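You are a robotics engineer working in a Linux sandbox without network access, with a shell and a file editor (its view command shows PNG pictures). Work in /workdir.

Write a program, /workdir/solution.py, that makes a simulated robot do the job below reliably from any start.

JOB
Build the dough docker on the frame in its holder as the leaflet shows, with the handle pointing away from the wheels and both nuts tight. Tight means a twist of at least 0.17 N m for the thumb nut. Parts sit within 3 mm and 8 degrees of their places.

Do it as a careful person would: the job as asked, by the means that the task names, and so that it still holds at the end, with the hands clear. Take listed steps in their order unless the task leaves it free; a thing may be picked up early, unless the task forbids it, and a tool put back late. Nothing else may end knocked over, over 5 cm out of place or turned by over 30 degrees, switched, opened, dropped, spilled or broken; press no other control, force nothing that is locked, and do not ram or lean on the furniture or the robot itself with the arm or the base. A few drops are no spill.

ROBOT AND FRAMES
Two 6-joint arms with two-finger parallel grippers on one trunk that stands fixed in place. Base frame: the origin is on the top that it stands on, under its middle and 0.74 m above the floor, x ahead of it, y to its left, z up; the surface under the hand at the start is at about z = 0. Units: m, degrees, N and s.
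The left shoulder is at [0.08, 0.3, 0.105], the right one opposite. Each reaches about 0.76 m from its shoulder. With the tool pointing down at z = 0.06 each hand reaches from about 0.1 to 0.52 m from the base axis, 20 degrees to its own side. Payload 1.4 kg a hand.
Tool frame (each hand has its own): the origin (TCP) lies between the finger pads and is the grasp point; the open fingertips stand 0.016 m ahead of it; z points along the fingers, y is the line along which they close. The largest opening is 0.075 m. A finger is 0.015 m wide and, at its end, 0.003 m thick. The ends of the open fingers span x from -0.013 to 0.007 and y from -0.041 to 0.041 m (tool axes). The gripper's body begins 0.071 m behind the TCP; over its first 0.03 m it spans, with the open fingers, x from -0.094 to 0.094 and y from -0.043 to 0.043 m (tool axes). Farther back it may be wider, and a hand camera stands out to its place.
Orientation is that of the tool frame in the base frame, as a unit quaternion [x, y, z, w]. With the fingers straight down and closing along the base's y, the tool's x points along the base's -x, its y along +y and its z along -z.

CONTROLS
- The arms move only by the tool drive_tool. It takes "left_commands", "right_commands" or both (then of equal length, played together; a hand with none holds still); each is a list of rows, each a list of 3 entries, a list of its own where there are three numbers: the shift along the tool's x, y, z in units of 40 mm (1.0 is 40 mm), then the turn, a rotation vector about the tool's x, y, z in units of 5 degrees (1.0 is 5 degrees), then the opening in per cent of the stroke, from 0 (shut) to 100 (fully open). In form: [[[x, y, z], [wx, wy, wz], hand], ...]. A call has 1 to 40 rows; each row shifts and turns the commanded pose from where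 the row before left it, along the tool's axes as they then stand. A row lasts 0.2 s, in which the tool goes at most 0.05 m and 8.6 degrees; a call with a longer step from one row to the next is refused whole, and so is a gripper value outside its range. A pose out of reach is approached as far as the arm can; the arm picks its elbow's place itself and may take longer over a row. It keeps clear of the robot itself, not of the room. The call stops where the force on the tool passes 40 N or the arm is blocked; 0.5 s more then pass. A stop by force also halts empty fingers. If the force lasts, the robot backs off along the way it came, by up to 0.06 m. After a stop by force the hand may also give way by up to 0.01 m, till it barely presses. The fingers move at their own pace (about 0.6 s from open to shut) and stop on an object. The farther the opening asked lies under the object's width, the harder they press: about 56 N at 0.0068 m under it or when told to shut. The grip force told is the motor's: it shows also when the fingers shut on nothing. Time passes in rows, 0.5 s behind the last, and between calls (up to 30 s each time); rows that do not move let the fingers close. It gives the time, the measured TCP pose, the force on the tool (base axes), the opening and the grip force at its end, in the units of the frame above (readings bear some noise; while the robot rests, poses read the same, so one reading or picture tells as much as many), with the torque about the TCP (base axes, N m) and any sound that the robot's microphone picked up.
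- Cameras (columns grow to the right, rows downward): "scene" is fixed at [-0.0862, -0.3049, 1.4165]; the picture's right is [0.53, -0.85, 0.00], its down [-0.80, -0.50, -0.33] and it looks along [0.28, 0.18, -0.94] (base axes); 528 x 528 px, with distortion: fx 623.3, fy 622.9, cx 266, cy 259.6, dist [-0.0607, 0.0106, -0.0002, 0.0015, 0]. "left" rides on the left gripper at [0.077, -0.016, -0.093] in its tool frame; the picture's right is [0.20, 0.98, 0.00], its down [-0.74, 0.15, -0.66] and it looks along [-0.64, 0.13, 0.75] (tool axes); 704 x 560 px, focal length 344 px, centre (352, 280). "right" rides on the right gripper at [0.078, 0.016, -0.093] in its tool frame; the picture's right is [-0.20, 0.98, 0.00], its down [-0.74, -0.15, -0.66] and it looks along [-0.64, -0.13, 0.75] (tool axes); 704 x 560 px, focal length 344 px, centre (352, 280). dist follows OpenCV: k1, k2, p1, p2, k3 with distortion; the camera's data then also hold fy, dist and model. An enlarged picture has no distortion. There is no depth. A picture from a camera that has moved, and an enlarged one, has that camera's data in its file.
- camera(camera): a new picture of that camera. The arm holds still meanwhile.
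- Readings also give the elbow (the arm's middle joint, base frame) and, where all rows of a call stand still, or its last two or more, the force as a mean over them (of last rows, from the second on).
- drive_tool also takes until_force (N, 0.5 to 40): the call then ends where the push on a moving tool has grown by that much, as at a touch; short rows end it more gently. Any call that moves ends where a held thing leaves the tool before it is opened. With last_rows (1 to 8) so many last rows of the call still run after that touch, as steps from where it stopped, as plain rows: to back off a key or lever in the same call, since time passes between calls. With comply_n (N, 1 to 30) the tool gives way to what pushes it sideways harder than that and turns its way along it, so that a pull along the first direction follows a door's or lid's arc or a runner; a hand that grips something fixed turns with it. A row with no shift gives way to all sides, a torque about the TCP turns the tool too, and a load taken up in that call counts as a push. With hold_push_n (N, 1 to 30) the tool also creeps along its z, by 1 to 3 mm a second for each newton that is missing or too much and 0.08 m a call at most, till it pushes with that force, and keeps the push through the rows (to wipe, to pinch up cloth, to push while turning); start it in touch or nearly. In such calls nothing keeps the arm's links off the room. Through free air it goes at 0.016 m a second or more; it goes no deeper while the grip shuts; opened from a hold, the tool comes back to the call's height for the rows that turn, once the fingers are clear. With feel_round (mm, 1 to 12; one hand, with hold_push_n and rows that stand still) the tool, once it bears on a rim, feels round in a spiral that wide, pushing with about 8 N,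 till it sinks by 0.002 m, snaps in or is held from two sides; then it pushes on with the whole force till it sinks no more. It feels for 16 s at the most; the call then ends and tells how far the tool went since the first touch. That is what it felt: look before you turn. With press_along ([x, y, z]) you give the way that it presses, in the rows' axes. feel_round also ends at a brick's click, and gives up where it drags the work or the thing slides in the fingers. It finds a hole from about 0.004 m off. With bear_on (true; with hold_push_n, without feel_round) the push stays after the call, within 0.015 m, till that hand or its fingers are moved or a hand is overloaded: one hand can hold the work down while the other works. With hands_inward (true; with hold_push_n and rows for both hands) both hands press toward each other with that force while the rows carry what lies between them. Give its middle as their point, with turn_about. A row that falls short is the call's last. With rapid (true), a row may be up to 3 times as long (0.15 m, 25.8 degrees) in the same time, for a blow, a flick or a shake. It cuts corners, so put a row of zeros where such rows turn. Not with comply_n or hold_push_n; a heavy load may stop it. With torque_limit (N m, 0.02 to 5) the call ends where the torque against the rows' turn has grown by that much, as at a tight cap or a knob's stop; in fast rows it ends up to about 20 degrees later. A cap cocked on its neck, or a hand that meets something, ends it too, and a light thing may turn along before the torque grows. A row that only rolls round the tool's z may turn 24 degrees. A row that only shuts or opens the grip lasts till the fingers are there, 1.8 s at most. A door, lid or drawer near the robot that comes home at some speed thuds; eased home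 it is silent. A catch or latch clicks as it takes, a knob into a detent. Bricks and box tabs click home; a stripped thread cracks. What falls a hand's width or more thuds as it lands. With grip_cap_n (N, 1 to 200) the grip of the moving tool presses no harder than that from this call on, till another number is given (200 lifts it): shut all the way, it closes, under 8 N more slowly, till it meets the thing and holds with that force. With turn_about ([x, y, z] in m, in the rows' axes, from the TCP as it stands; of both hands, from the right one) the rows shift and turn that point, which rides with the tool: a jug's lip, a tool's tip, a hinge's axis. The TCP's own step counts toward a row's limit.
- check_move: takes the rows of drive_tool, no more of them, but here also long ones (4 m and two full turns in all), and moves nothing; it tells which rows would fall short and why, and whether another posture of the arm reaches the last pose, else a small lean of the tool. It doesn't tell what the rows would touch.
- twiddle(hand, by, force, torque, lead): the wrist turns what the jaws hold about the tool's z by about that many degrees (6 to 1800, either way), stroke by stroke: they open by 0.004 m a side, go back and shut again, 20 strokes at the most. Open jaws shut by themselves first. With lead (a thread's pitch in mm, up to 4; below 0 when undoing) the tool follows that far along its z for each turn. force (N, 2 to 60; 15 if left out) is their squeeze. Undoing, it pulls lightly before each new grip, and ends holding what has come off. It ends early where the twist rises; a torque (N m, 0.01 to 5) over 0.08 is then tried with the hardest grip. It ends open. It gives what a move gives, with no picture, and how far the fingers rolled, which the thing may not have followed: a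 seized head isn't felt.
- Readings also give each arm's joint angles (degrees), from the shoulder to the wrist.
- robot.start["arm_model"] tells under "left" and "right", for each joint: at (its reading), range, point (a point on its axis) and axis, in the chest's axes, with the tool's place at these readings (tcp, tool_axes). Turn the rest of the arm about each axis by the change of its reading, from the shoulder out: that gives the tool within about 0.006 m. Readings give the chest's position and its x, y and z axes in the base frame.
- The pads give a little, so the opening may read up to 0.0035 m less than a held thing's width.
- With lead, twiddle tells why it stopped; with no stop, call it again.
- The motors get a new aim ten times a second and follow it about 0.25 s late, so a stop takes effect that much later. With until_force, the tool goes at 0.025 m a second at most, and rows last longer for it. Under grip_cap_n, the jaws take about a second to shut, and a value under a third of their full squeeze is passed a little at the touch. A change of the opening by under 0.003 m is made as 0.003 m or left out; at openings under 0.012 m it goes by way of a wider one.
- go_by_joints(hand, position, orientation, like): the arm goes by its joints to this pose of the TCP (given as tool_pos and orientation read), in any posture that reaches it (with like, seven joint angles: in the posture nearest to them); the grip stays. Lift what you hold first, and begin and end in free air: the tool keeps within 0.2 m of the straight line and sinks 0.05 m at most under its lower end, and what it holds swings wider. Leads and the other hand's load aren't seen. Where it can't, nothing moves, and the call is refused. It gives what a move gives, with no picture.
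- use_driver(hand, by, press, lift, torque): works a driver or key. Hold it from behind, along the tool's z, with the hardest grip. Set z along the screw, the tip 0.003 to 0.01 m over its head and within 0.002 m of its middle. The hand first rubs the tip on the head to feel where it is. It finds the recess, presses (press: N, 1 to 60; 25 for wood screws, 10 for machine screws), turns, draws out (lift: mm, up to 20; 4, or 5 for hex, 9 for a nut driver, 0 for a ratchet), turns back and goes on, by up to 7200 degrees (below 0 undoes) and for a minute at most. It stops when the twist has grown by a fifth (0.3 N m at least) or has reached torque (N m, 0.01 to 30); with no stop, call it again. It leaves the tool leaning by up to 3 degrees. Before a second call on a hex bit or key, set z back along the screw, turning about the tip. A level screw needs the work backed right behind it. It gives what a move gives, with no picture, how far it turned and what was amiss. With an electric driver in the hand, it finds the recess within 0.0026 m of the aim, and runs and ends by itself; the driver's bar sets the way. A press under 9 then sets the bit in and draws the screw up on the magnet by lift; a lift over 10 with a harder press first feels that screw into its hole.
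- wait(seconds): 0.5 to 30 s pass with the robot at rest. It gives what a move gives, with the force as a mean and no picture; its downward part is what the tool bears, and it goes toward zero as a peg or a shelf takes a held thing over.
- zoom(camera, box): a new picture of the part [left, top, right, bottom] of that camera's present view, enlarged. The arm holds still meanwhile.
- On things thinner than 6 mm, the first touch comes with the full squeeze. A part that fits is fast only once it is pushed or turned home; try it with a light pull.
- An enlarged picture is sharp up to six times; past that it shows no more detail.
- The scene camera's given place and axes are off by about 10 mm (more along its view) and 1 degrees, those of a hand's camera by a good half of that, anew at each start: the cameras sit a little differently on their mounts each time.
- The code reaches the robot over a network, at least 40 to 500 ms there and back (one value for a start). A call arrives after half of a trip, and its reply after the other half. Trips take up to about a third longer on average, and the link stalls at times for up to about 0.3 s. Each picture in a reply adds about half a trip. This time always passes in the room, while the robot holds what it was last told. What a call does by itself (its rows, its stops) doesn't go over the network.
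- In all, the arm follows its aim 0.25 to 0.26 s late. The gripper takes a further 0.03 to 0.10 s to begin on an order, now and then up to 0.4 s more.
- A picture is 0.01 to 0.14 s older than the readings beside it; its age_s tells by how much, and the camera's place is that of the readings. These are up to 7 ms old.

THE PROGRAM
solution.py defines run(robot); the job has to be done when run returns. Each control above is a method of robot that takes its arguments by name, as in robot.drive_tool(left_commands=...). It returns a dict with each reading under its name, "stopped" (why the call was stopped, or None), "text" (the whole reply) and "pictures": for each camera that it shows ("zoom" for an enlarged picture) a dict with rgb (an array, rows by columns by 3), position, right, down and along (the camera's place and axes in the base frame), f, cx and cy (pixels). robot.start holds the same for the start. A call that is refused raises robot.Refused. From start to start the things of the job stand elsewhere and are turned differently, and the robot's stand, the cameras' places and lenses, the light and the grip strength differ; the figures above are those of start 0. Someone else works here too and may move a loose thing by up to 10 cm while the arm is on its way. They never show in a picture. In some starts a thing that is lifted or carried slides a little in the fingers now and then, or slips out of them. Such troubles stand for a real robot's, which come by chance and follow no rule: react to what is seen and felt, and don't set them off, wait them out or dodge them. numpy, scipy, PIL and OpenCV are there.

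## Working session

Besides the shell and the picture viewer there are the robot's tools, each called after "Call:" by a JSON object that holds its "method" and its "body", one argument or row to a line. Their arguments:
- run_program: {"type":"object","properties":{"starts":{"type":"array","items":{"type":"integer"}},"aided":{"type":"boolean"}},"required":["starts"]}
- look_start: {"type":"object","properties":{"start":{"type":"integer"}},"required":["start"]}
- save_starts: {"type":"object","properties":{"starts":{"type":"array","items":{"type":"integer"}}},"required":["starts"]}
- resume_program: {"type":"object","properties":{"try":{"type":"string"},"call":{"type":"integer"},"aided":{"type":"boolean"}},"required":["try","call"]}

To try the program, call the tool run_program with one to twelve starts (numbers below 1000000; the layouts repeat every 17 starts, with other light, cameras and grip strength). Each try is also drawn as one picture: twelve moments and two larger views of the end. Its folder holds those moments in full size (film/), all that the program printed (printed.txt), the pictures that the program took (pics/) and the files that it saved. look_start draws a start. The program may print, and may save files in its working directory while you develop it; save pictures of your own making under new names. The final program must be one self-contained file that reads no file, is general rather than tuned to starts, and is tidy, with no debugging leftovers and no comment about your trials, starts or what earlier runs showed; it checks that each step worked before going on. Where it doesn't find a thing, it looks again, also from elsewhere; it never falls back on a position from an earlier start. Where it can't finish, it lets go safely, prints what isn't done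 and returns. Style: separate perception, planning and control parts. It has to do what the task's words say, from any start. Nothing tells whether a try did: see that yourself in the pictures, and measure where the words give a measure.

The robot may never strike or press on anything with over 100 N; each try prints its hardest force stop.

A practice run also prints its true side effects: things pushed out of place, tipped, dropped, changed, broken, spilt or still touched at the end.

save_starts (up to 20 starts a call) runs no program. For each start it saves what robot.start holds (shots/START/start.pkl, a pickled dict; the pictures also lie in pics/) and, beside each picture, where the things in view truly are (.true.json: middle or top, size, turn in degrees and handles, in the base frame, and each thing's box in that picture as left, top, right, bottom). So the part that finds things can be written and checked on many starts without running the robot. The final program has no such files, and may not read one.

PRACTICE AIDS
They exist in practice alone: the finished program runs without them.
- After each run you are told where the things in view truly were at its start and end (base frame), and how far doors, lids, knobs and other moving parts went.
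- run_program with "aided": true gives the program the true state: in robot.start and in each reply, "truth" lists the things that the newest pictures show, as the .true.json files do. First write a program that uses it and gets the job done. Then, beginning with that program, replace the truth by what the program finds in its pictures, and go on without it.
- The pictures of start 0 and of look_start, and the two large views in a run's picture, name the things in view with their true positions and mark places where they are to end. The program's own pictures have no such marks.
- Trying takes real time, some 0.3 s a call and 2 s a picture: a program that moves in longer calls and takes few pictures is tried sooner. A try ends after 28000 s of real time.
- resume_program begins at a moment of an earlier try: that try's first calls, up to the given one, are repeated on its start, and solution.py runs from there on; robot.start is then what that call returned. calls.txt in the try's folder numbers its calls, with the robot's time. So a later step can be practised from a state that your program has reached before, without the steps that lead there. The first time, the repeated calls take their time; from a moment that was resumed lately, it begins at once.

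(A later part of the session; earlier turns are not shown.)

```bash
cd /workdir/dev; cat src/h_hand.py src/i_job.py
```

```text
# =============================================================================
# Control: one hand
# =============================================================================
ROW_SHIFT, ROW_TURN = 0.04, 7.5       # the longest row used
ROWS_PER_CALL = 40


class Setback(Exception):
    """A step did not go as planned; the job looks again and retries."""


class Hand:
    """Drives one arm with its gripper, and takes pictures with its camera."""

    def __init__(self, robot, side):
        self.robot, self.side, self.arm = robot, side, Arm(side, robot.start)
        self.reply = robot.start
        self.anchor()
        self.asked = MAX_OPENING
        self.held = self.hold = None     # the part in the fingers, and its pose in the tool's axes

    def anchor(self):
        """Takes the command to be where the tool is, as at the start and after a stop."""
        self.aim = self.reading          # the commanded pose
        self.course = self.joints        # where the joints would stand if the hand touched nothing
        self.bias = np.zeros(6)          # by how much the command has to lead that, apart from friction
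        self.moves = 0                   # through free air, that the bias was learnt from

    @property
    def reading(self):
        return read_pose(self.reply, self.side)

    @property
    def joints(self):
        return self.arm.read_joints(self.reading)

    @property
    def tool(self):
        return self.arm.tool(self.joints)

    @property
    def opening(self):
        return self.reply[f"{self.side}_width"] / MM

    @property
    def strain(self):
        """How far the command lies beyond the tool, in the base frame."""
        return (self.arm.tool(self.course) - self.tool)[:3, 3]

    def drive(self, aims, **options):
        """Plays one row for each commanded pose; tells why it fell short, if it did."""
        for first in range(0, len(aims), ROWS_PER_CALL):
            rows = []
            for aim in aims[first:first + ROWS_PER_CALL]:
                step, self.aim = inverse(self.aim) @ aim, aim
                rows.append([(step[:3, 3] / 0.04).tolist(), (turn_vector(step[:3, :3]) / 5).tolist(),
                             100 * self.asked / MAX_OPENING])
            self.reply = self.robot.drive_tool(**{f"{self.side}_commands": rows}, **options)
            stopped = self.reply["stopped"] or ("out of reach" if "out of reach" in self.reply["text"] else None)
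            if stopped:
                self.anchor()
                return stopped
        return None

    def follow(self, way, pace=1.0, opening=None, **options):
        """Runs through these joint angles, easing in and out; a new opening is reached first."""
        corners = [self.course, *way]
        joints = np.vstack([np.linspace(a, b, int(np.abs(b - a).max() / 2) + 2) for a, b in zip(corners, corners[1:])])
        poses = self.arm.reading(joints)
        rows = np.cumsum([0] + [max(distance(a, b) / ROW_SHIFT, turn_between(a, b) / ROW_TURN) / pace + 1e-9
                                for a, b in zip(poses, poses[1:])])
        speeds = np.ones(1)
        while speeds.sum() < rows[-1]:
            ramp = np.arange(len(speeds) + 1)
            speeds = np.minimum(1, 0.4 * (1 + np.minimum(ramp, ramp[::-1])))
        marks = np.append(0, np.cumsum(speeds)) / speeds.sum() * rows[-1]
        joints = np.column_stack([np.interp(marks, rows, column) for column in joints.T])
        aims, sense = [], np.zeros(6)
        if opening is not None:
            aims, self.asked = [self.aim], opening
        for before, after in zip(joints, joints[1:]):
            sense = np.clip(sense + (after - before) / 0.12, -1, 1)
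            aims.append(self.arm.reading(after + self.bias + sense * self.arm.friction(after)))
        self.course = joints[-1]
        return self.drive(aims, **options)

    def travel(self, way, pace=1.0, **options):
        """Follows a way through free air."""
        self.course = self.joints
        stopped = self.follow(way, pace, **options)
        if stopped:
            raise Setback(f"the {self.side} arm fell short: {stopped}")
        self.moves += 1
        self.bias += (self.course - self.joints) * max(0.15, 1 / (self.moves + 0.3))

    def line(self, goal):
        """Joint angles along the straight line of the tool from its course to the goal."""
        start = self.arm.tool(self.course)
        count = int(max(distance(start, goal) / 0.008, turn_between(start, goal) / 4)) + 1
        way = self.arm.joints_for(np.array([blend(start, goal, (k + 1) / count) for k in range(count)]))
        if self.arm.slack(way).min() < -1:
            raise Setback(f"the {self.side} arm cannot reach that far")
        return way

    def glide(self, goal, pace=0.5, **options):
        self.course = self.joints
        self.travel(self.line(goal), pace, **options)

    def press(self, goal, pace=0.25, **options):
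        """Moves the command along a straight line, whether or not the tool can follow."""
        return self.follow(self.line(goal), pace, **options)

    def settle(self, goal, tolerance, point=(0, 0, 0), tries=3):
        """Goes to the goal, and tries anew till that point of the tool is within the tolerance (twice that in height)."""
        for _ in range(tries):
            self.glide(goal, 0.3)
            miss = carried(self.tool, point) - carried(goal, point)
            note("   settle", miss / MM)  # DBG
            if np.linalg.norm(miss * (1, 1, 0.5)) < tolerance:
                break

    def open_to(self, opening, force=200):
        self.asked = float(np.clip(opening, 0, MAX_OPENING))
        self.drive([self.aim], grip_cap_n=force)

    def look(self, point=None, zoom=2.0, wide=False):
        """A view from the camera: wide, enlarged round a point, or both."""
        lens, pictures = self.arm.lens, []
        if point is not None:
            half = lens.size / zoom / 2
            middle = np.clip(lens.project(carried(inverse(self.arm.camera(self.joints)), point)), half, lens.size - half)
            corners = np.concatenate([middle - half, middle + half]).astype(int).tolist()
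            pictures.append(self.robot.zoom(camera=self.side, box=corners)["pictures"]["zoom"])
        if point is None or wide:
            pictures.append(self.robot.camera(camera=self.side)["pictures"][self.side])
        view = View([Picture.of(data) for data in pictures])
        joints = self.arm.read_joints(camera_pose(pictures[0]) @ inverse(self.arm.read_mount))
        return Shot(self.arm, joints, view.behind(finger_shape(round(self.opening)), inverse(self.arm.camera_in_tool)))


# =============================================================================
# Control: the job
# =============================================================================
GRIP_FORCE = 25


class Job:
    def __init__(self, robot):
        self.hands = [Hand(robot, side) for side in ("left", "right")]
        self.scene = Scene()
        self.calibration = Calibration([hand.arm for hand in self.hands])

    def other(self, hand):
        return self.hands[1 - self.hands.index(hand)]

    def room(self, hand):
        return Room(hand.arm, self.scene, self.other(hand).arm, self.other(hand).joints)

    def go(self, hand, T):
        load = part_balls(hand.held.kind, hand.hold) if hand.held else None
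        way = self.room(hand).route(hand.joints, hand.arm.joints_for(T), max(hand.opening, hand.asked), load)
        if way is None:
            raise Setback(f"no free way for the {hand.side} arm")
        hand.travel(way)

    def go_to_any(self, hand, poses):
        for T in poses:
            try:
                self.go(hand, T)
                return True
            except Setback:
                continue
        return False

    @staticmethod
    def parking(arm):
        return tool_pose((0.24, 0.42 * arm.outward, 0.22), 30 * arm.outward, 30)

    def park(self, hand):
        if distance(hand.tool, self.parking(hand.arm)) > 0.02:
            self.go(hand, self.parking(hand.arm))

    def find_camera(self, hand):
        views = {}
        for opening in (MAX_OPENING, 0):
            hand.open_to(opening)
            views[opening] = View(hand.look(hand.tool[:3, 3], 2.4, wide=True).view.pictures)
        fit = fit_mount(hand.arm, views.pop(0), views)
        note("mount", hand.side, fit.support, (inverse(fit.pose) - hand.arm.read_mount)[:3, 3] / MM)  # DBG
        hand.arm.mount = inverse(fit.pose)

    def calibrate(self, hand):
        hand.asked = 30
        for back, z, swing, tilt in ((0.12, 0.19, 0, 20), (0.07, 0.195, 0, 35), (0.02, 0.195, 45, 45),
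                                     (0.02, 0.195, -45, 45), (0.04, 0.2, 0, 55)):
            holder = self.scene.holder
            heading = heading_of(holder[:3, 3] - hand.arm.base)
            T = tool_pose(holder[:3, 3] - back * direction(heading) + z * UP, heading + swing, tilt)
            if not np.isfinite(self.room(hand).cost(T[None], 30)[0]) or not self.go_to_any(hand, [T]):
                note("skip view", back, swing)  # DBG
                continue
            shot = hand.look(holder[:3, 3] + 0.1 * UP, 2, wide=True)
            if any(seen[0].arm is hand.arm for seen in self.calibration.sightings):
                fit = locate(FRAME_IN_HOLDER, shot.view, [shot.seen(holder)], trust(0.01, 2, 2), 0.008, scale=0.8, keep=2)
            else:
                guesses = [shot.seen(turned_about(holder, hand.tool[:3, 3], turn([x, y, 0])))
                           for x in range(-6, 7, 3) for y in range(-6, 7, 3)]
                fit = locate(FRAME_IN_HOLDER, View(shot.view.pictures[1:], shot.view.blind), guesses,
                             trust(0.03, 5, 5), 0.025, scale=0.7, keep=5)
                fit = refine(FRAME_IN_HOLDER, shot.view, fit.pose, fit.pose, trust(0.03, 5, 5))
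            note("calib", hand.side, round(fit.support, 2), fit.count)  # DBG
            if fit.support > 0.45:
                self.calibration.add(shot, fit)
                self.scene.holder = self.scene.frame = self.calibration.holder
        note("errors", hand.arm.errors, self.calibration.place)  # DBG

    def sight(self, hand, thing, reach=10 * MM):
        shot = hand.look(thing.middle, 2.5 if thing.kind.solids[0].radius else 1.5)
        guesses = [shot.seen(thing.pose @ upright((0, 0, 0), spin))
                   for spin in (np.arange(-15, 16, 6) if thing.kind is WHEEL else (0,))]
        fit = locate(thing.kind.shape, shot.view, guesses, trust(5 * MM, 1.0, 8), reach)
        T = shot.camera @ fit.pose
        note("sight", thing.kind.name, round(fit.support, 2), fit.count, (T - thing.pose)[:3, 3] / MM, lean_of(T), versus(thing.kind, T))  # DBG
        draw(shot, [(thing.kind.shape, fit.pose)], "sight")  # DBG
        return upright(T[:3, 3], yaw_of(T) if thing.kind.spin else yaw_of(thing.pose))

    def see_held(self, hand, shot):
        kind = hand.held.kind
        fit = find_held(kind, shot.view, inverse(hand.arm.camera_in_tool), hand.hold)
        hold = hand.arm.camera_in_tool @ fit.pose
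        note("held", round(fit.support, 2), fit.count, drift(hand.hold, hold)[:3] / MM, np.degrees(drift(hand.hold, hold)[3:]), versus(kind, shot.camera @ fit.pose))  # DBG
        hand.hold = hold
        return fit

    def take(self, hand, transfer):
        thing, kind = transfer.thing, transfer.thing.kind
        hand.asked = kind.width + FINGER_PLAY
        self.go(hand, raised(transfer.pick, HOVER))
        seen = self.sight(hand, thing, 50 * MM)
        pick = seen @ inverse(thing.pose) @ transfer.pick
        hand.settle(pick, 1.2 * MM)
        hand.open_to(0, GRIP_FORCE)
        note("gripped", hand.opening, hand.reply[hand.side + "_grip_force"])  # DBG
        hand.held, hand.hold = thing, inverse(hand.tool) @ pick @ inverse(transfer.grip)
        hand.hold[1, 3] = 0
        self.scene.loose.remove(thing)
        hand.glide(raised(pick, HOVER))
        shot = hand.look(hand.tool[:3, 3], 3 if kind.solids[0].radius else 1.7)
        fit = self.see_held(hand, shot)
        draw(shot, [(kind.shape, fit.pose)], "held")  # DBG

    def aim(self, hand, frame, watcher=None):
        """Where the frame stands for the hand that holds a part over it."""
        kind, assembly = hand.held.kind, self.scene.assembly()
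        shot = hand.look((hand.tool @ hand.hold)[:3, 3] - 0.01 * UP, 2)
        held = self.see_held(hand, shot)
        stand = locate(assembly, shot.view.behind(kind.shape, held.pose), [shot.seen(frame)], trust(2 * MM, 0.7, 0.7), 5 * MM)
        sightings = [(held, stand)] if stand.support > 0.3 else []
        note("frame", round(stand.support, 2), stand.count, rel(held, stand), versus(None, shot.camera @ stand.pose))  # DBG
        draw(shot, [(kind.shape, held.pose), (assembly, stand.pose)], "aim")  # DBG
        frame = shot.camera @ stand.pose if sightings else frame
        part = hand.tool @ hand.hold
        if watcher:
            shot = watcher.look(part[:3, 3] - 0.01 * UP, 3.5)
            held, stand = watch_held(shot, assembly, self.scene.frame, kind, finger_shape(round(hand.opening)),
                                     inverse(frame) @ part, hand.hold)
            note("watch", round(stand.support, 2), round(held.support, 2), held.count, rel(held, stand))  # DBG
            draw(shot, [(kind.shape, held.pose), (assembly, stand.pose)], "watch")  # DBG
            if min(held.support, stand.support) > 0.3:
                sightings.append((held, stand))
        if not sightings:
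            raise Setback("the frame is not seen under the part")
        seen = frame @ relative_pose(sightings)
        note("fused", rel(relative_pose(sightings)), true_place(kind))  # DBG
        hand.hold = inverse(hand.tool) @ pose(part[:3, 3], seen[:3, :3])
        return shifted(frame, part[:3, 3] - seen[:3, 3])

    def call_watcher(self, hand):
        """Brings the other hand's camera to where it sees this hand's part from the side."""
        watcher, part = self.other(hand), (hand.tool @ hand.hold)[:3, 3]
        watcher.asked = MAX_OPENING
        poses = lookouts(self.room(watcher), part - 0.02 * UP, heading_of(part - hand.arm.camera(hand.joints)[:3, 3]))
        note("lookout", len(poses), ht(poses[0]) if len(poses) else "", poses[:1, :3, 3])  # DBG
        return watcher if self.go_to_any(watcher, poses[:6]) else None

    def plan(self, step):
        rooms = [Room(hand.arm, self.scene, self.other(hand).arm,
                      self.other(hand).arm.joints_for(self.parking(self.other(hand).arm))) for hand in self.hands]
        transfer = plan_transfer(rooms, [thing for thing in self.scene.loose if thing.kind is step.kind], step)
        hand = self.hands[transfer.arm is self.hands[1].arm]
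        note("PLAN", step, hand.side, transfer.thing.pose[:2, 3], ht(transfer.pick), ht(transfer.goal @ transfer.grip), round(transfer.cost, 1), transfer.mounts)  # DBG
        return hand, transfer

    def set_down(self, hand, transfer):
        put = transfer.goal @ inverse(hand.hold)
        self.go(hand, raised(put, HOVER))
        hand.glide(raised(put, 1 * MM))
        hand.open_to(hand.held.kind.width + FINGER_PLAY)
        thing, hand.held = hand.held, None
        thing.pose = transfer.goal
        self.scene.loose.append(thing)
        hand.glide(raised(put, HOVER))

    def fetch(self, step):
        while True:
            hand, transfer = self.plan(step)
            self.park(self.other(hand))
            self.take(hand, transfer)
            if transfer.mounts:
                return hand, transfer
            self.set_down(hand, transfer)
```

```bash
cd /workdir/dev; cat hook.py x5.py build.py ed.py; ls
```

```text
# ---------------------------------------------------------------- development harness
import json, os, pickle, sys, time, traceback
np.set_printoptions(precision=2, suppress=True, linewidth=200)
NAMES = {'docker wheel': WHEEL, 'spacer ring': RING, 'long sleeve': SLEEVE, 'docker handle': HANDLE, 'top link': LINK, 'thumb nut': NUT}
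KINDS = {k.name: k for k in STOCK}
class Dev:
    calls = 0; clock = 0; truth = []; every = {}; drawn = 0; log = None; saved = 0
class Counted:
    def __init__(self, robot, start):
        self.robot, self.start, self.Refused = robot, start, robot.Refused
    def __getattr__(self, name):
        def call(**kw):
            r = getattr(self.robot, name)(**kw)
            Dev.calls += 1; Dev.clock = r.get('clock', Dev.clock)
            if r.get('truth'):
                Dev.truth = r['truth']
                for t in r['truth']: Dev.every[(t['name'], tuple(np.round(t['centre'], 2)))] = t
            if r.get('stopped'): note('  !stopped', r['stopped'], '|', r['text'][:400].replace('\n', ' '))
            for l in r.get('text', '').splitlines():
                if not l.startswith(('clock', 'left_', 'right_', 'chest', 'left joints allow', 'right joints allow')) and name not in ('zoom', 'camera', 'check_move'): note('  >', l[:250])
            return r
        return call
def tru(*names):
    return ' | '.join('%s %s y%.0f t%s' % (t['name'].split()[-1], (np.array(t['centre']) * 1e3).round().astype(int), t['yaw'], t.get('tilt')) for t in Dev.truth if t['name'].split()[-1] in names and abs(t['centre'][2]) > .03)
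def note(*a):
    print('%4d %5.0f' % (Dev.calls, Dev.clock), *[round(float(x), 2) if isinstance(x, (float, np.floating)) else x for x in a], file=Dev.log, flush=True)
def ht(T): return '%.0f/%.0f' % (wrap(heading_of(T[:3, 1]) - 90), np.degrees(np.arctan2(T[:3, 2] @ np.cross(T[:3, 1], UP), -T[2, 2])))
def true_pose(t):
    c = np.array(t['centre']); c[2] = 0 if t['name'] != 'top link' else .012
    if t['name'] == 'docker handle': c = c - direction(float(t['yaw'])) * .055
    if t['name'] == 'leaflet': return upright(c - direction(t['yaw'] + 90.) * .0965, t['yaw'] + 90)
    return upright(c, t['yaw'])
def versus(kind, T):
    mid = carried(T, kind.solids[0].pose[:3, 3] if kind else (0, 0, .0815))
    c = [t for t in Dev.truth if NAMES.get(t['name'], 0) is kind or (kind is None and t['name'] == 'docker frame')]
    if not c: return ''
    t = min(c, key=lambda t: np.linalg.norm(mid - t['centre']))
    return 'est-true %s yaw %.1f true tilt %s est %.1f' % ((mid - t['centre']) / MM, wrap(yaw_of(T) - t['yaw'], (kind.spin or 1e-3) if kind else 360), t.get('tilt'), lean_of(T))
def draw(shot, items, name):
    pic = shot.view.pictures[0]; im = pic.rgb[:, :, ::-1].copy()
    for k, (shape, T) in enumerate(items):
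        for p, P, n in View([pic], shot.view.blind).edges(shape, T):
            for u in p.project(P): cv2.circle(im, (int(round(u[0] * 16)), int(round(u[1] * 16))), 12, [(255, 0, 255), (0, 255, 255), (255, 255, 0)][k % 3], -1, cv2.LINE_AA, 4)
    os.makedirs('dbg', exist_ok=True); cv2.imwrite('dbg/%04d_%s.jpg' % (Dev.calls, name), im)
    pickle.dump(dict(side=shot.arm.side, joints=shot.joints, pics=[(p.rgb, p.focal, p.centre) for p in shot.view.pictures], blind=shot.view.blind.solids, camera=shot.camera,
                     cit=shot.arm.camera_in_tool, poses=[T for _, T in items], truth=Dev.truth), open('dbg/%04d_%s.pkl' % (Dev.calls, name), 'wb'))
def plain(x, job):
    if isinstance(x, Kind): return ('@kind', x.name)
    if isinstance(x, Arm): return ('@arm', x.side)
    if isinstance(x, (Thing, Transfer)): return ('@' + type(x).__name__, {k: plain(v, job) for k, v in vars(x).items()})
    if isinstance(x, list): return [plain(v, job) for v in x]
    return x
def revive(x, job):
    if isinstance(x, tuple) and x and isinstance(x[0], str):
        if x[0] == '@kind': return KINDS[x[1]]
        if x[0] == '@arm': return [h.arm for h in job.hands if h.side == x[1]][0]
        if x[0][0] == '@': return globals()[x[0][1:]](**{k: revive(v, job) for k, v in x[1].items()})
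    if isinstance(x, list): return [revive(v, job) for v in x]
    return x
def checkpoint(job, name, extra=None):
    s = dict(name=name, calls=Dev.calls, extra=plain(extra, job), scene={k: plain(v, job) for k, v in vars(job.scene).items()},
             hands=[dict({k: plain(v, job) for k, v in vars(h).items() if k not in ('robot', 'arm', 'reply')}, reply={k: v for k, v in h.reply.items() if k != 'pictures'}) for h in job.hands],
             arms=[(h.arm.mount, h.arm.errors) for h in job.hands], origin=Dev.origin)
    os.makedirs('cp', exist_ok=True); pickle.dump(s, open('cp/%04d.pkl' % Dev.calls, 'wb')); note('checkpoint', name, Dev.calls)
def true_scene(s, T):
    for t in T:
        if t['name'] in NAMES: s.loose.append(Thing(NAMES[t['name']], true_pose(t)))
        if t['name'] == 'docker frame': s.frame = s.holder = true_pose(t)
        if t['name'] == 'leaflet': s.leaflet = true_pose(t)
        if t['name'] == 'top link': s.rest = raised(true_pose(t), -.012)
def begin(robot):
    Dev.log = open('log.txt', 'w')
    if 'arm_model' in robot.start and robot.start['clock'] == 0:
        Dev.origin = os.path.abspath('start.pkl'); pickle.dump(robot.start, open('start.pkl', 'wb')); Dev.truth = robot.start.get('truth') or []
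        for t in Dev.truth: Dev.every[(t['name'], tuple(np.round(t['centre'], 2)))] = t
        return Job(Counted(robot, robot.start)), None
    s = pickle.load(open(RESUME, 'rb')); Dev.origin = s['origin']
    if not os.path.exists(Dev.origin): Dev.origin = ORIGIN
    job = Job(Counted(robot, pickle.load(open(Dev.origin, 'rb')))); Dev.calls = s['calls']
    vars(job.scene).update({k: revive(v, job) for k, v in s['scene'].items()})
    for h, d, (m, e) in zip(job.hands, s['hands'], s['arms']):
        vars(h).update({k: revive(v, job) for k, v in d.items()}); h.arm.mount = m; h.arm.set_errors(e)
    return job, (s['name'], revive(s['extra'], job))
def run(robot):
    job, state = begin(robot)
    try: experiment(job, state)
    except Exception:
        traceback.print_exc(file=Dev.log); Dev.log.flush(); print('FAILED', traceback.format_exc()[-300:])
def true_place(kind):
    f = [t for t in Dev.truth if t['name'] == 'docker frame']; c = [t for t in Dev.truth if NAMES.get(t['name'], 0) is kind and t['centre'][2] > .1]
    if not f or not c: return ''
    f = f[0]; t = max(c, key=lambda t: t['centre'][2]); p = carried(inverse(upright(np.array(f['centre']) - .0815 * UP, f['yaw'])), t['centre']) / MM
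    return 'true mid %s tilt %s frame tilt %s' % (p.round(1), t.get('tilt'), f.get('tilt'))
def rel(a, b=None):
    T = a if b is None else inverse(b.pose) @ a.pose
    return '%s lean %s' % ((T[:3, 3] / MM).round(1), np.degrees(T[:2, 2]).round(1))
def ready(job):
    for hand in job.hands: job.find_camera(hand)
    for hand, s in zip(job.hands, (1, -1)):
        for x, y, z, yaw, tilt in [(.30,.33,.17,5,5),(.27,.30,.15,-95,0),(.27,.15,.17,-35,5)]:
            hand.travel([hand.arm.joints_for(tool_pose((x, y * s, z), yaw * s, tilt))]); hand.look()
        hand.travel([hand.arm.joints_for(job.parking(hand.arm))])
    true_scene(job.scene, Dev.every.values()); note('known', [t.kind.name for t in job.scene.loose])
    for hand in job.hands:
        job.calibrate(hand); job.park(hand)
    checkpoint(job, 'ready')
def line_up(job, hand, transfer, step):
    seat = inverse(job.scene.frame) @ transfer.goal
    at = lambda frame, height, a=0: frame @ raised(seat, (height - step.z) * MM) @ upright((0, 0, 0), a) @ inverse(hand.hold)
    frame = job.scene.frame
    job.go(hand, at(frame, STUD_TOP + 15))
    watcher = job.call_watcher(hand)
    frame = job.aim(hand, frame, watcher)
    hand.settle(at(frame, STUD_TOP + 5), 1.2 * MM, hand.hold[:3, 3], 2)
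    frame = job.aim(hand, frame, watcher)
    hand.settle(at(frame, STUD_TOP + 3), 1 * MM, hand.hold[:3, 3])
    return frame, at, watcher
def experiment(job, state):
    steps = leaflet_steps()
    if not state: ready(job)
    if not job.scene.mounted:
        step = steps[-3]
        hand, transfer = job.fetch(step)
        frame, at, watcher = line_up(job, hand, transfer, step)
        for h in (144, 132):
            hand.press(at(frame, h)); note(h, hand.strain / MM, tru('link', 'frame'))
        hand.open_to(LINK.width + RELEASE_PLAY)
        thing, hand.held = hand.held, None; thing.pose = transfer.goal; job.scene.mounted.append(thing)
        hand.glide(at(frame, 165)); note(tru('link', 'frame'))
        checkpoint(job, 'ready')
    step = steps[-2]
    hand, transfer = job.fetch(step)
    frame, at, watcher = line_up(job, hand, transfer, step)
    checkpoint(job, 'over', transfer)
    hand.press(at(frame, 145)); note(hand.strain / MM, hand.reply[hand.side + '_wrist_force'], tru('nut', 'link', 'frame'))
    job.aim(hand, frame, watcher)
    z = ((hand.tool @ hand.hold)[2, 3] - frame[2, 3]) / MM; note('z', z)
    if z > 149: return
    if watcher: job.park(watcher)
    cost = job.room(hand).cost(np.array([at(frame, z, -x) for x in range(0, 200, 5)]), 50)
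    L = 5 * (np.argmax(cost > 8) - 1); note('L', L)
    frames = {0: frame, L: frame}
    def arc(z, a, b):
        return hand.arm.joints_for(np.array([at(blend(frames[0], frames[L], x / L), z, -x) for x in np.linspace(a, b, 25)]))
    W = lambda: (hand.opening, hand.reply[hand.side + '_wrist_torque'])
    def look(a, z):
        shot = hand.look(carried(frames[a], (step.x * MM, 0, .14)), 2)
        shape = job.scene.assembly(); nut = raised(step.seat, (z - step.z) * MM)
        stand = locate(Shape().add(shape).add(NUT.shape, nut, edges=False), shot.view, [shot.seen(frames[a])], trust(2 * MM, 1, 1), 6 * MM)
        fit = locate(NUT.shape, shot.view.behind(shape, stand.pose), [stand.pose @ nut], trust((.3 * MM, .3 * MM, 2 * MM), .5, 1), 3 * MM, scale=2.5)
        T = shot.camera @ stand.pose
        note('look', a, round(stand.support, 2), round(fit.support, 2), rel(fit, stand), 'moved', (T @ nut - frames[a] @ nut)[:3, 3] / MM, turn_vector(T[:3, :3] @ frames[a][:3, :3].T))
        draw(shot, [(NUT.shape, fit.pose), (shape, stand.pose)], 'nut'); frames[a] = T
        return (inverse(stand.pose) @ fit.pose)[2, 3] / MM
    z = 147; seated = 0
    for stroke in range(40):
        force = [12, 12, 12, 12, 20, 20, 30, 30, 45, 45, 60, 60][min(seated, 11)]
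        s = hand.follow(arc(z - (2 if stroke < 2 else .3), 0, L), .9 if z > 141.5 else .6, opening=0, grip_cap_n=force)
        note('turned', force, s, hand.strain / MM, *W(), tru('nut', 'frame'))
        z = max(141, z - L / 360)
        if stroke in (0, 4):
            hand.open_to(50); z = look(L, z)
        s = hand.follow(arc(z, L, 0), 1, opening=50)
        note('back', s, round(z, 1), hand.strain / MM, *W(), tru('nut', 'frame'))
        if stroke % 4 == 0 or z < 141.6: z = look(0, z)
        seated += z < 141.3
        if seated == 1: checkpoint(job, 'turning', [transfer, frames[0], frames[L], z, L])
        if seated > 11: break
"""build.py final | build.py EXPERIMENT.py [RUN CALL]"""
import sys,glob,re,os
src=''.join(open(f).read() for f in sorted(glob.glob('/workdir/dev/src/*.py')))
if sys.argv[1]=='final':
    out=''.join(l for l in src.splitlines(True) if '# DBG' not in l).rstrip()+'\n'
else:
    out=src+open('/workdir/dev/hook.py').read()+open(sys.argv[1]).read()
    if len(sys.argv)>2:
        d=glob.glob('/workdir/runs/%s*'%sys.argv[2])[0]
        o=d
        while not os.path.exists(o+'/start.pkl'): o=re.search(r"ORIGIN = '(.*)/start.pkl'",open(o+'/solution.py').read()).group(1)
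        out+="\nRESUME = '%s/cp/%04d.pkl'\nORIGIN = '%s/start.pkl'\n"%(d,int(sys.argv[3]),o); print(os.path.basename(d))
compile(out,'solution.py','exec'); open('/workdir/solution.py','w').write(out); print(len(out.splitlines()),'lines')
def sub(f,a,b):
    f='/workdir/dev/src/'+f; s=open(f).read(); assert s.count(a)==1,(f,a,s.count(a)); open(f,'w').write(s.replace(a,b))
def between(f,a,b,new):
    f='/workdir/dev/src/'+f; s=open(f).read(); i=s.index(a); j=s.index(b,i) if b else len(s); open(f,'w').write(s[:i]+new+s[j:])
build.py
cache
campose.pkl
data7.py
dims.py
dv.py
ed.py
exp1.py
exp2.py
exp3.py
hook.py
kin0.py
lib0.py
show.py
src
t1.py
t10.py
t11.py
t12.py
t13.py
t14.py
t15.py
t16.py
t17.py
t18.py
t19.py
t2.py
t20.py
t21.py
t22.py
t23.py
t24.py
t25.py
t26.py
t27.py
t28.py
t29.py
t3.py
t30.py
t4.py
t5.py
t6.py
t7.py
t8.py
t9.py
x1.py
x2.py
x3.py
x4.py
x5.py
x6.py
x7.py
```

```bash
cd /workdir/dev; cat x4.py x7.py data7.py t28.py t29.py t13.py dv.py show.py; ls ../runs ../shots
```

```text
def experiment(job, state):
    step = leaflet_steps()[-2]; hand = job.hands[1]; job.park(job.hands[0])
    nut = min([t for t in job.scene.loose if t.kind is NUT], key=lambda t: t.pose[0, 3])
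    k = list(range(-50, 61, 5)).index(45); grip = grips(NUT)[0][k]
    picks, costs = pick_costs(job.room(hand), nut); note(costs[k], ht(picks[k]))
    job.take(hand, Transfer(hand.arm, nut, grip, picks[k], None, True, 0))
    frame = job.scene.frame
    def tool_at(height, heading):
        T = upright(carried(frame, (step.x * MM, 0, height * MM)), 0) @ inverse(hand.hold)
        return turned_about(T, carried(frame, (step.x * MM, 0, 0)), turn(UP * (heading - (heading_of(T[:3, 1]) - 90))))
    job.go(hand, tool_at(STUD_TOP + 15, 85))
    frame = job.aim_at_post(hand, hand.tool @ hand.hold)
    hand.glide(tool_at(STUD_TOP + 4, 85), .3); hand.settle(tool_at(STUD_TOP + 4, 85), point=hand.hold[:3, 3])
    frame = job.aim_at_post(hand, hand.tool @ hand.hold)
    hand.settle(tool_at(STUD_TOP + 3, 85), point=hand.hold[:3, 3])
    job.scene.frame = frame
    checkpoint(job, 'over')
    for h in (150, 148, 146, 144):
        hand.follow(hand.line(tool_at(h, 85)), .2)
        note(h, (hand.tool - tool_at(h, 85))[:3, 3] / MM, hand.reply['right_wrist_force'], tru('nut', 'link', 'frame'))
    job.aim_at_post(hand, hand.tool @ hand.hold)
    z = ((hand.tool @ hand.hold)[2, 3] - frame[2, 3]) / MM; note('z', z)
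    for stroke in range(5):
        hand.follow([hand.arm.joints_for(tool_at(z - 2, a)) for a in np.linspace(85, -15, 21)][1:], .8)
        note('turned', (hand.tool - tool_at(z - 2, -15))[:3, 3] / MM, ht(hand.tool), hand.reply['right_wrist_force'], hand.reply['right_wrist_torque'], tru('nut', 'link', 'frame'))
        job.aim_at_post(hand, hand.tool @ hand.hold)
        hand.open_to(34)
        note('opened', tru('nut', 'link', 'frame'))
        hand.follow([hand.arm.joints_for(tool_at(z, a)) for a in np.linspace(-15, 85, 21)], 1)
        hand.open_to(0, GRIP_FORCE)
        note('shut', hand.opening, (hand.tool - tool_at(z, 85))[:3, 3] / MM, tru('nut', 'link', 'frame'))
import re
def experiment(job, state):
    out = []
    for hand in job.hands: hand.travel([hand.arm.joints_for(job.parking(hand.arm))])
    def sweep_rows(hand, tools):
        arm = hand.arm; Q = arm.read_joints(tools); ok = np.flatnonzero(arm.slack(Q) > 1)[:32]
        if not len(ok): return []
        q0 = hand.joints; top = arm.read_joints(raised(tools[ok[0]], .06))
        if arm.slack(top) < 0: top = Q[ok[0]]
        P = [arm.reading(q0 + s * (top - q0)) for s in np.linspace(0, 1, 8)] + list(tools[ok])
        rows = [[((inverse(a) @ b)[:3, 3] / .04).tolist(), (turn_vector((inverse(a) @ b)[:3, :3]) / 5).tolist(), 50] for a, b in zip(P, P[1:])]
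        try: text = hand.robot.check_move(**{hand.side + '_commands': rows})['text']
        except Exception as e: note('refused', e); return []
        m = re.search(r'short: row ([\d, ]+)', text); bad = [int(x) for x in m.group(1).split(',')] if m else []
        return [(int(i), 8 + k not in bad) for k, i in enumerate(ok)]
    def study(name, p, z, hands, rolls):
        for hand in hands:
            radial = heading_of(np.array([*p, 0]) - hand.arm.base); own = abs(p[1] - hand.arm.base[1]) < .3
            for roll in rolls:
                for tilt in (range(-40, 61, 10) if own else range(20, 71, 10)):
                    H = radial + np.arange(-120, 121, 8.)
                    tools = np.array([tool_pose((*p, z), h, tilt) @ pose(rotation=turn([roll, 0, 0])) @ pose((0, 0, -.016)) for h in H])
                    res = {}
                    for order in (1, -1):
                        for i, good in sweep_rows(hand, tools[::order]): i = i if order > 0 else len(H) - 1 - i; res[i] = res.get(i, False) or good
                    note(name, hand.side, 'roll %3d tilt %3d from %4.0f' % (roll, tilt, H[0]), ''.join(' ' if i not in res else '#' if res[i] else '.' for i in range(len(H))))
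                    out.extend(dict(side=hand.side, T=tools[i], ok=g, other=job.other(hand).joints) for i, g in res.items())
        pickle.dump(out, open('near.pkl', 'wb'))
    study('ring', (.138, .292), .006, job.hands, (0, -15, 15))
    study('sleeve', (.11, -.19), .03, job.hands, (0,))
    study('ring13', (.13, .16), .006, job.hands, (0,))
    L, R = job.hands
    L.travel([L.arm.joints_for(tool_pose((.08, .56, .25), 85, 30))]); study('ring-swung', (.138, .292), .006, [R], (0,))
    L.travel([L.arm.joints_for(job.parking(L.arm))])
    R.travel([R.arm.joints_for(tool_pose((.08, -.53, .25), -85, 30))]); study('sleeve-swung', (.11, -.19), .03, [L], (0,))
"""calibrated arms and survey shots of run 007"""
from t13 import *
STARTS=[0,2,5,7,9,11,13,14,15,16]
def shot_of(arm,files):
    D=[pk(f) for f in files]; view=View([Picture.of(d) for d in D])
    joints=arm.read_joints(camera_pose(D[0])@inverse(arm.read_mount))
    return Shot(arm,joints,view.behind(finger_shape(round(D[0]['readings'][arm.side+'_width']/MM)),inverse(arm.camera_in_tool)))
def arms_of(n,calibrated=True):
    r=f'/workdir/runs/007_start{n}/'; st=pk(f'/workdir/shots/{n}/start.pkl'); arms=[Arm(h,st) for h in ('left','right')]
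    c=f'/workdir/dev/cache/{n}.pkl'
    if not os.path.exists(c):
        os.makedirs('/workdir/dev/cache',exist_ok=True); cal=Calibration(arms); holder=true_scene(truth_of(n)).holder
        for a in arms:
            V={k:View([Picture.of(pk(r+f'{a.side}_{k}{z}.pkl')) for z in ('_z','')]) for k in ('open','shut')}
            a.mount=inverse(fit_mount(a,V['shut'],{75:V['open']}).pose)
            for i in (0,1,3,4,5):
                f=r+f'{a.side}_f{i}'
                if not os.path.exists(f+'.pkl'): continue
                shot=shot_of(a,[f+'_z.pkl',f+'.pkl'])
                if any(s[0].arm is a for s in cal.sightings): fit=locate(FRAME_IN_HOLDER,shot.view,[shot.seen(holder)],trust(.01,2,2),.008,scale=.8,keep=2)
                else:
                    g=[shot.seen(turned_about(holder,a.tool(shot.joints)[:3,3],turn([x,y,0]))) for x in range(-6,7,3) for y in range(-6,7,3)]
                    fit=locate(FRAME_IN_HOLDER,View(shot.view.pictures[1:],shot.view.blind),g,trust(.03,5,5),.025,scale=.7,keep=5)
                    fit=refine(FRAME_IN_HOLDER,shot.view,fit.pose,fit.pose,trust(.03,5,5))
                if fit.support>.45: cal.add(shot,fit); holder=cal.holder
        pickle.dump([(a.mount,a.errors) for a in arms]+[cal.holder],open(c,'wb'))
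    d=pk(c)
    for a,(m,e) in zip(arms,d):
        a.mount=m
        if calibrated: a.set_errors(e)
    return arms,d[2]
def survey_shots(n,arms,names=('open','s0','s1','s2','s3','s4','s5')):
    out=[]
    for a in arms:
        for k in names:
            f=f'/workdir/runs/007_start{n}/{a.side}_{k}.pkl'
            if os.path.exists(f): s=shot_of(a,[f]); s.name=a.side[0]+k; out.append(s)
    return out
if __name__=='__main__':
    for n in STARTS:
        arms,h=arms_of(n); print(n,[a.errors[3:6] for a in arms],(h-true_scene(truth_of(n)).holder)[:2,3]/MM)
from data7 import *
for n in STARTS:
    tr=true_scene(truth_of(n)); arms,holder=arms_of(n,False); S=survey_shots(n,arms); t=time.time()
    sc=Scene(); sc.leaflet=find_leaflet(S)[0]
    spots=sorted([x for s in S for x in TableMap(s,sc.cover()).spots('wood',100)],key=lambda x:-x[0])
    print('start',n,len(spots))
    for sc,s,p in spots[:5]:
        t=time.time(); f=fit_holder(s,p,range(0,180,15)); T=s.camera@f.pose
        print('   %.2f'%sc,s.name,p[:2],'sup %.2f n %d'%(f.support,f.count),(T-tr.holder)[:3,3]/MM,'yaw %.0f lean %.0f'%(wrap(yaw_of(T)-yaw_of(tr.holder)),lean_of(T)),'%.1fs'%(time.time()-t))
    for cal in (False,True):
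        arms,holder=arms_of(n,cal); S=survey_shots(n,arms); t=time.time(); L,sc=find_leaflet(S)
        print('  leaflet',((inverse(tr.leaflet)@L)[:2,3]/MM,round(wrap(yaw_of(L)-yaw_of(tr.leaflet)),1)) if tr.leaflet is not None else (L[:2,3],yaw_of(L)),round(sc,1),'%.1fs'%(time.time()-t))
from data7 import *
import collections
stat=collections.defaultdict(list)
for n in STARTS:
    tr=true_scene(truth_of(n)); arms,holder=arms_of(n); S=survey_shots(n,arms); t=time.time()
    sc=Scene(); sc.holder=sc.frame=holder; sc.leaflet=find_leaflet(S)[0]; M=[TableMap(s,sc.cover()) for s in S]
    for kind in STOCK:
        spots=sorted([x for m in M for x in m.spots(kind.tint,min(kind.length,60))],key=lambda x:-x[0])
        T=[x for x in tr.loose if x.kind is kind]; got=collections.defaultdict(list)
        for rank,(score,s,p) in enumerate(spots[:12+4*STOCK[kind]]):
            th,sup=fit_on_table(kind,s,p,pose(UP*.012*(kind is LINK)))
            d=[np.linalg.norm((x.middle-th.middle)[:2]) for x in T]; i=int(np.argmin(d)) if d else 0
            if d and d[i]<.02: got[i].append('%d:%.2f(%.0f%s)'%(rank,sup,d[i]/MM,' y%.0f'%wrap(yaw_of(th.pose)-yaw_of(T[i].pose),kind.spin) if kind.spin>90 else '')); stat[kind.name,1].append(sup)
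            else:
                stat[kind.name,0].append(sup)
                if sup>.4: print('   false',n,kind.name,s.name,rank,th.middle[:2],round(sup,2))
        for i,x in enumerate(T):
            if not got[i] or max(float(g.split(':')[1][:4]) for g in got[i])<.6 or kind.spin>90: print(n,kind.name,x.middle[:2],got[i][:5])
    print(n,len(tr.loose),'%.0fs'%(time.time()-t))
for k,v in sorted(stat.items()): print(k,len(v),np.percentile(v,[0,10,50,90,100]))
from dv import *
load_src(globals(),'g')
import time
NAMES={'docker wheel':WHEEL,'spacer ring':RING,'long sleeve':SLEEVE,'docker handle':HANDLE,'top link':LINK,'thumb nut':NUT}
def true_pose(t):
    c=np.array(t['centre']); c[2]=0 if t['name']!='top link' else .012
    if t['name']=='docker handle': c=c-direction(float(t['yaw']))*.055
    if t['name']=='leaflet': return upright(c-direction(t['yaw']+90.)*.0965,t['yaw']+90)
    return upright(c,t['yaw'])
def truth_of(n):
    T={}
    for f in glob.glob(f'/workdir/shots/{n}/pics/*.true.json'):
        j=json.load(open(f))
        for t in (j if isinstance(j,list) else j['things']): T[(t['name'],tuple(t['centre']))]=t
    if os.path.exists(f'/workdir/runs/007_start{n}/truth.json'): T={i:t for i,t in enumerate(json.load(open(f'/workdir/runs/007_start{n}/truth.json')))}
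    return list(T.values())
def true_scene(T):
    s=Scene()
    for t in T:
        if t['name'] in NAMES: s.loose.append(Thing(NAMES[t['name']],true_pose(t)))
        if t['name']=='docker frame': s.frame=s.holder=true_pose(t)
        if t['name']=='leaflet': s.leaflet=true_pose(t)
        if t['name']=='top link': s.rest=raised(true_pose(t),-.012)
    return s
def park(a): return a.joints_for(tool_pose((.24,.42*a.outward,.22),30*a.outward,30))
def ht(T): return '%4.0f/%3.0f'%(heading_of(T[:3,1])-90 if 1 else 0, np.degrees(np.arctan2(T[:3,2]@np.cross(T[:3,1],UP),-T[2,2])))
if __name__=='__main__':
  for n in map(int,sys.argv[1:]):
    st=pk(f'/workdir/shots/{n}/start.pkl'); arms=[Arm(h,st) for h in ('left','right')]; s=true_scene(truth_of(n)); print('layout',n,len(s.loose),s.leaflet is not None)
    for step in leaflet_steps():
      for k in range(4):
        t=time.time(); rooms=[Room(a,s,b,park(b)) for a,b in (arms,arms[::-1])]
        th=[x for x in s.loose if x.kind is step.kind]
        if not th: print('  missing',step.kind.name); break
        p=plan_transfer(rooms,th,step)
        if not p: print('  %-12s NONE'%step.kind.name,[x.pose[:2,3] for x in th],[mount_costs(r,step)[1].min().round(1) for r in rooms],[[pick_costs(r,x)[1].min().round(1) for r in rooms] for x in th]); s.loose.remove(th[0]); break
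        if not p.mounts or p.cost>3 or step.kind in(HANDLE,LINK): print('  %-12s %-5s'%(step.kind.name,p.arm.side),p.thing.pose[:2,3],'pick',ht(p.pick),'put',ht(p.goal@p.grip),p.grip[:3,3].round(3)*1e3,'cost %.1f  %.1fs'%(p.cost,time.time()-t),'' if p.mounts else p.goal[:2,3])
        if p.mounts: s.loose.remove(p.thing); break
        p.thing.pose=p.goal
      s.mounted.append(Thing(step.kind,s.frame@step.seat))
"""dev helpers: load the sources, pictures, overlays"""
import glob,pickle,json,sys,os
import numpy as np, cv2
from show import sheet
np.set_printoptions(precision=2,suppress=True,linewidth=170)
def load_src(g,upto='z'):
    for f in sorted(glob.glob('/workdir/dev/src/*.py')):
        if os.path.basename(f)[0]<=upto: exec(compile(open(f).read(),f,'exec'),g)
def pk(f): return pickle.load(open(f,'rb'))
def campose(d):
    R=np.column_stack([d['right'],d['down'],d['along']]); u,_,v=np.linalg.svd(R); T=np.eye(4); T[:3,:3]=u@v; T[:3,3]=d['position']; return T
def overlay(g,pic,items,scale=1,crop=None):
    im=cv2.resize(pic.rgb[:,:,::-1].copy(),None,fx=scale,fy=scale,interpolation=cv2.INTER_CUBIC)
    allp=[]
    for k,(shape,T) in enumerate(items):
        for _,P,n in g['visible_edges'](shape,[pic],T):
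            U=(pic.project(P)+.5)*scale-.5; allp.append(U)
            for u in U: cv2.circle(im,(int(round(u[0]*16)),int(round(u[1]*16))),12,[(255,0,255),(0,255,255),(255,255,0)][k%3],-1,cv2.LINE_AA,4)
    if crop and allp:
        U=np.vstack(allp); a=np.maximum(U.min(0)-crop,0).astype(int); b=(U.max(0)+crop).astype(int); im=im[a[1]:b[1],a[0]:b[0]]
    return im
def dbgview(g,f):
    d=pk(f); sh=g['Shape'](); sh.solids=d['blind']
    return d,g['View']([g['Picture'](*p) for p in d['pics']],sh)
def overlay(g,view,items,scale=1,crop=None,gamma=1):
    pic=view.pictures[0]; im=(255*(pic.rgb[:,:,::-1]/255.)**gamma).astype(np.uint8)
    im=cv2.resize(im,None,fx=scale,fy=scale,interpolation=cv2.INTER_CUBIC); allp=[]
    for k,(shape,T) in enumerate(items):
        for _,P,n in g['View']([pic],view.blind).edges(shape,T):
            U=(pic.project(P)+.5)*scale-.5; allp.append(U)
            for u in U: cv2.circle(im,(int(round(u[0]*16)),int(round(u[1]*16))),14,[(255,0,255),(0,255,255),(255,255,0)][k%3],-1,cv2.LINE_AA,4)
    if crop and allp:
        U=np.vstack(allp); a=np.maximum(U.min(0)-crop,0).astype(int); b=(U.max(0)+crop).astype(int); im=im[a[1]:b[1],a[0]:b[0]]
    return im
import sys,pickle,cv2,numpy as np
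def load(f):
    if f.endswith('.pkl'): return pickle.load(open(f,'rb'))['rgb'][:,:,::-1].copy()
    return cv2.imread(f)
def sheet(files,out,cols=3,scale=1.0,flip=False):
    ims=[]
    for f in files:
        im=load(f) if isinstance(f,str) else f[1]
        if flip: im=im[::-1,::-1].copy()
        if im.shape[:2]!=(560,704):
            k=min(560/im.shape[0],704/im.shape[1]); im=cv2.resize(im,None,fx=k,fy=k); c=np.zeros((560,704,3),np.uint8); c[:im.shape[0],:im.shape[1]]=im[:560,:704]; im=c
        im=cv2.resize(im,None,fx=scale,fy=scale,interpolation=cv2.INTER_AREA)
        cv2.putText(im,(f if isinstance(f,str) else f[0]).split('/')[-1][:40],(4,14),0,.5,(0,255,255),1); ims.append(im)
    while len(ims)%cols: ims.append(ims[0]*0)
    cv2.imwrite(out,np.vstack([np.hstack(ims[i:i+cols]) for i in range(0,len(ims),cols)]))
if __name__=='__main__':
    sheet(sys.argv[5:],sys.argv[1],int(sys.argv[2]),float(sys.argv[3]),int(sys.argv[4]))
../runs:
002_start0
003_start0
004_start0
005_start0
006_start102
006_start17
006_start34
006_start51
006_start68
006_start85
007_start0
007_start11
007_start13
007_start14
007_start15
007_start16
007_start2
007_start5
007_start7
007_start9
008_start0
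008_start2
008_start7
008_start9
009_start0
009_start9
010_start0
011_start0
012_start0
013_start0
013_start9
014_start0
015_start0
016_start0
016_start11
016_start15
016_start7
017_start0
017_start15
017_start7
018_start0
018_start11
018_start7
019_start0

../shots:
0
1
10
11
12
13
14
15
16
2
3
4
5
6
7
8
9
```

```bash
cd /workdir/dev; cat x3.py x6.py
```

```text
def experiment(job, state):
    seed = int(abs(job.hands[0].reading[0, 3]) * 1e4); rng = np.random.default_rng(seed); out = []
    for hand in job.hands:
        hand.travel([hand.arm.joints_for(job.parking(hand.arm))])
    for hand in job.hands:
        arm = hand.arm; q0 = hand.joints; other = job.other(hand).joints
        for k in range(330):
            while True:
                mode = rng.random()
                if mode < .6:
                    a = rng.uniform(-140, 60) * arm.outward; p = np.append(arm.base[:2], 0) + direction(a) * rng.uniform(.06, .26) + UP * rng.uniform(.0, .2) * rng.random()
                elif mode < .85:
                    p = direction(rng.uniform(-100, 100)) * rng.uniform(0, .16) + UP * rng.uniform(0, .2); a = heading_of(p - arm.base)
                else:
                    p = np.array([rng.uniform(.05, .35), -arm.outward * rng.uniform(.15, .4), rng.uniform(0, .25)]); a = heading_of(p - arm.base)
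                q = arm.read_joints(tool_pose(p, a + rng.normal() * 45, rng.uniform(-50, 60)))
                if arm.slack(q) > 1: break
            s = np.r_[0, np.linspace(.1, .5, 6), np.linspace(.515, 1, 34)]
            Q = q0 + s[:, None] * (q - q0); P = arm.reading(Q)
            rows = [[((inverse(a) @ b)[:3, 3] / .04).tolist(), (turn_vector((inverse(a) @ b)[:3, :3]) / 5).tolist(), 100] for a, b in zip(P, P[1:])]
            try: r = hand.robot.check_move(**{hand.side + '_commands': rows})
            except Exception as e: note('refused', e); continue
            out.append(dict(side=hand.side, Q=Q, text=r['text'], other=other))
            if k % 30 == 0: pickle.dump(out, open('self.pkl', 'wb')); note(k, r['text'][:200], time.time())
    pickle.dump(out, open('self.pkl', 'wb'))
def experiment(job, state):
    rng = np.random.default_rng(1); data = []
    robot = job.hands[0].robot
    def both(qs, n):
        rows = {}
        for h, q in zip(job.hands, qs):
            q0 = h.arm.read_joints(h.aim); rr = []
            for k in range(n):
                aim = h.arm.reading(q0 + (q - q0) * (k + 1) / n); s, h.aim = inverse(h.aim) @ aim, aim
                rr.append([(s[:3, 3] / .04).tolist(), (turn_vector(s[:3, :3]) / 5).tolist(), 50])
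            rows[h.side + '_commands'] = rr
        r = robot.drive_tool(**rows)
        for h in job.hands: h.reply = r
        data.append((n, [np.array(q) for q in qs], [h.joints for h in job.hands], [r[h.side + '_wrist_force'] + r[h.side + '_wrist_torque'] for h in job.hands]))
    for x, y, z, yaw, tilt in [(.3, .3, .12, 0, 20), (.45, .2, .2, 20, 45), (.42, .22, .2, -80, 45), (.62, .3, .14, 0, 45)]:
        base = [h.arm.read_joints(tool_pose((x, y * s, z), yaw * s, tilt)) for h, s in zip(job.hands, (1, -1))]
        both(base, 22); off = np.zeros((2, 6))
        for k in range(45):
            size = [2, .6, .25][k % 9 // 3]
            step = rng.normal(size=(2, 6)) * size
            off = off + step - (.4 * off if size > 1 else 0)
            both(list(base + off), 4 if size > 1 else 1)
    pickle.dump(data, open('friction.pkl', 'wb'))
```

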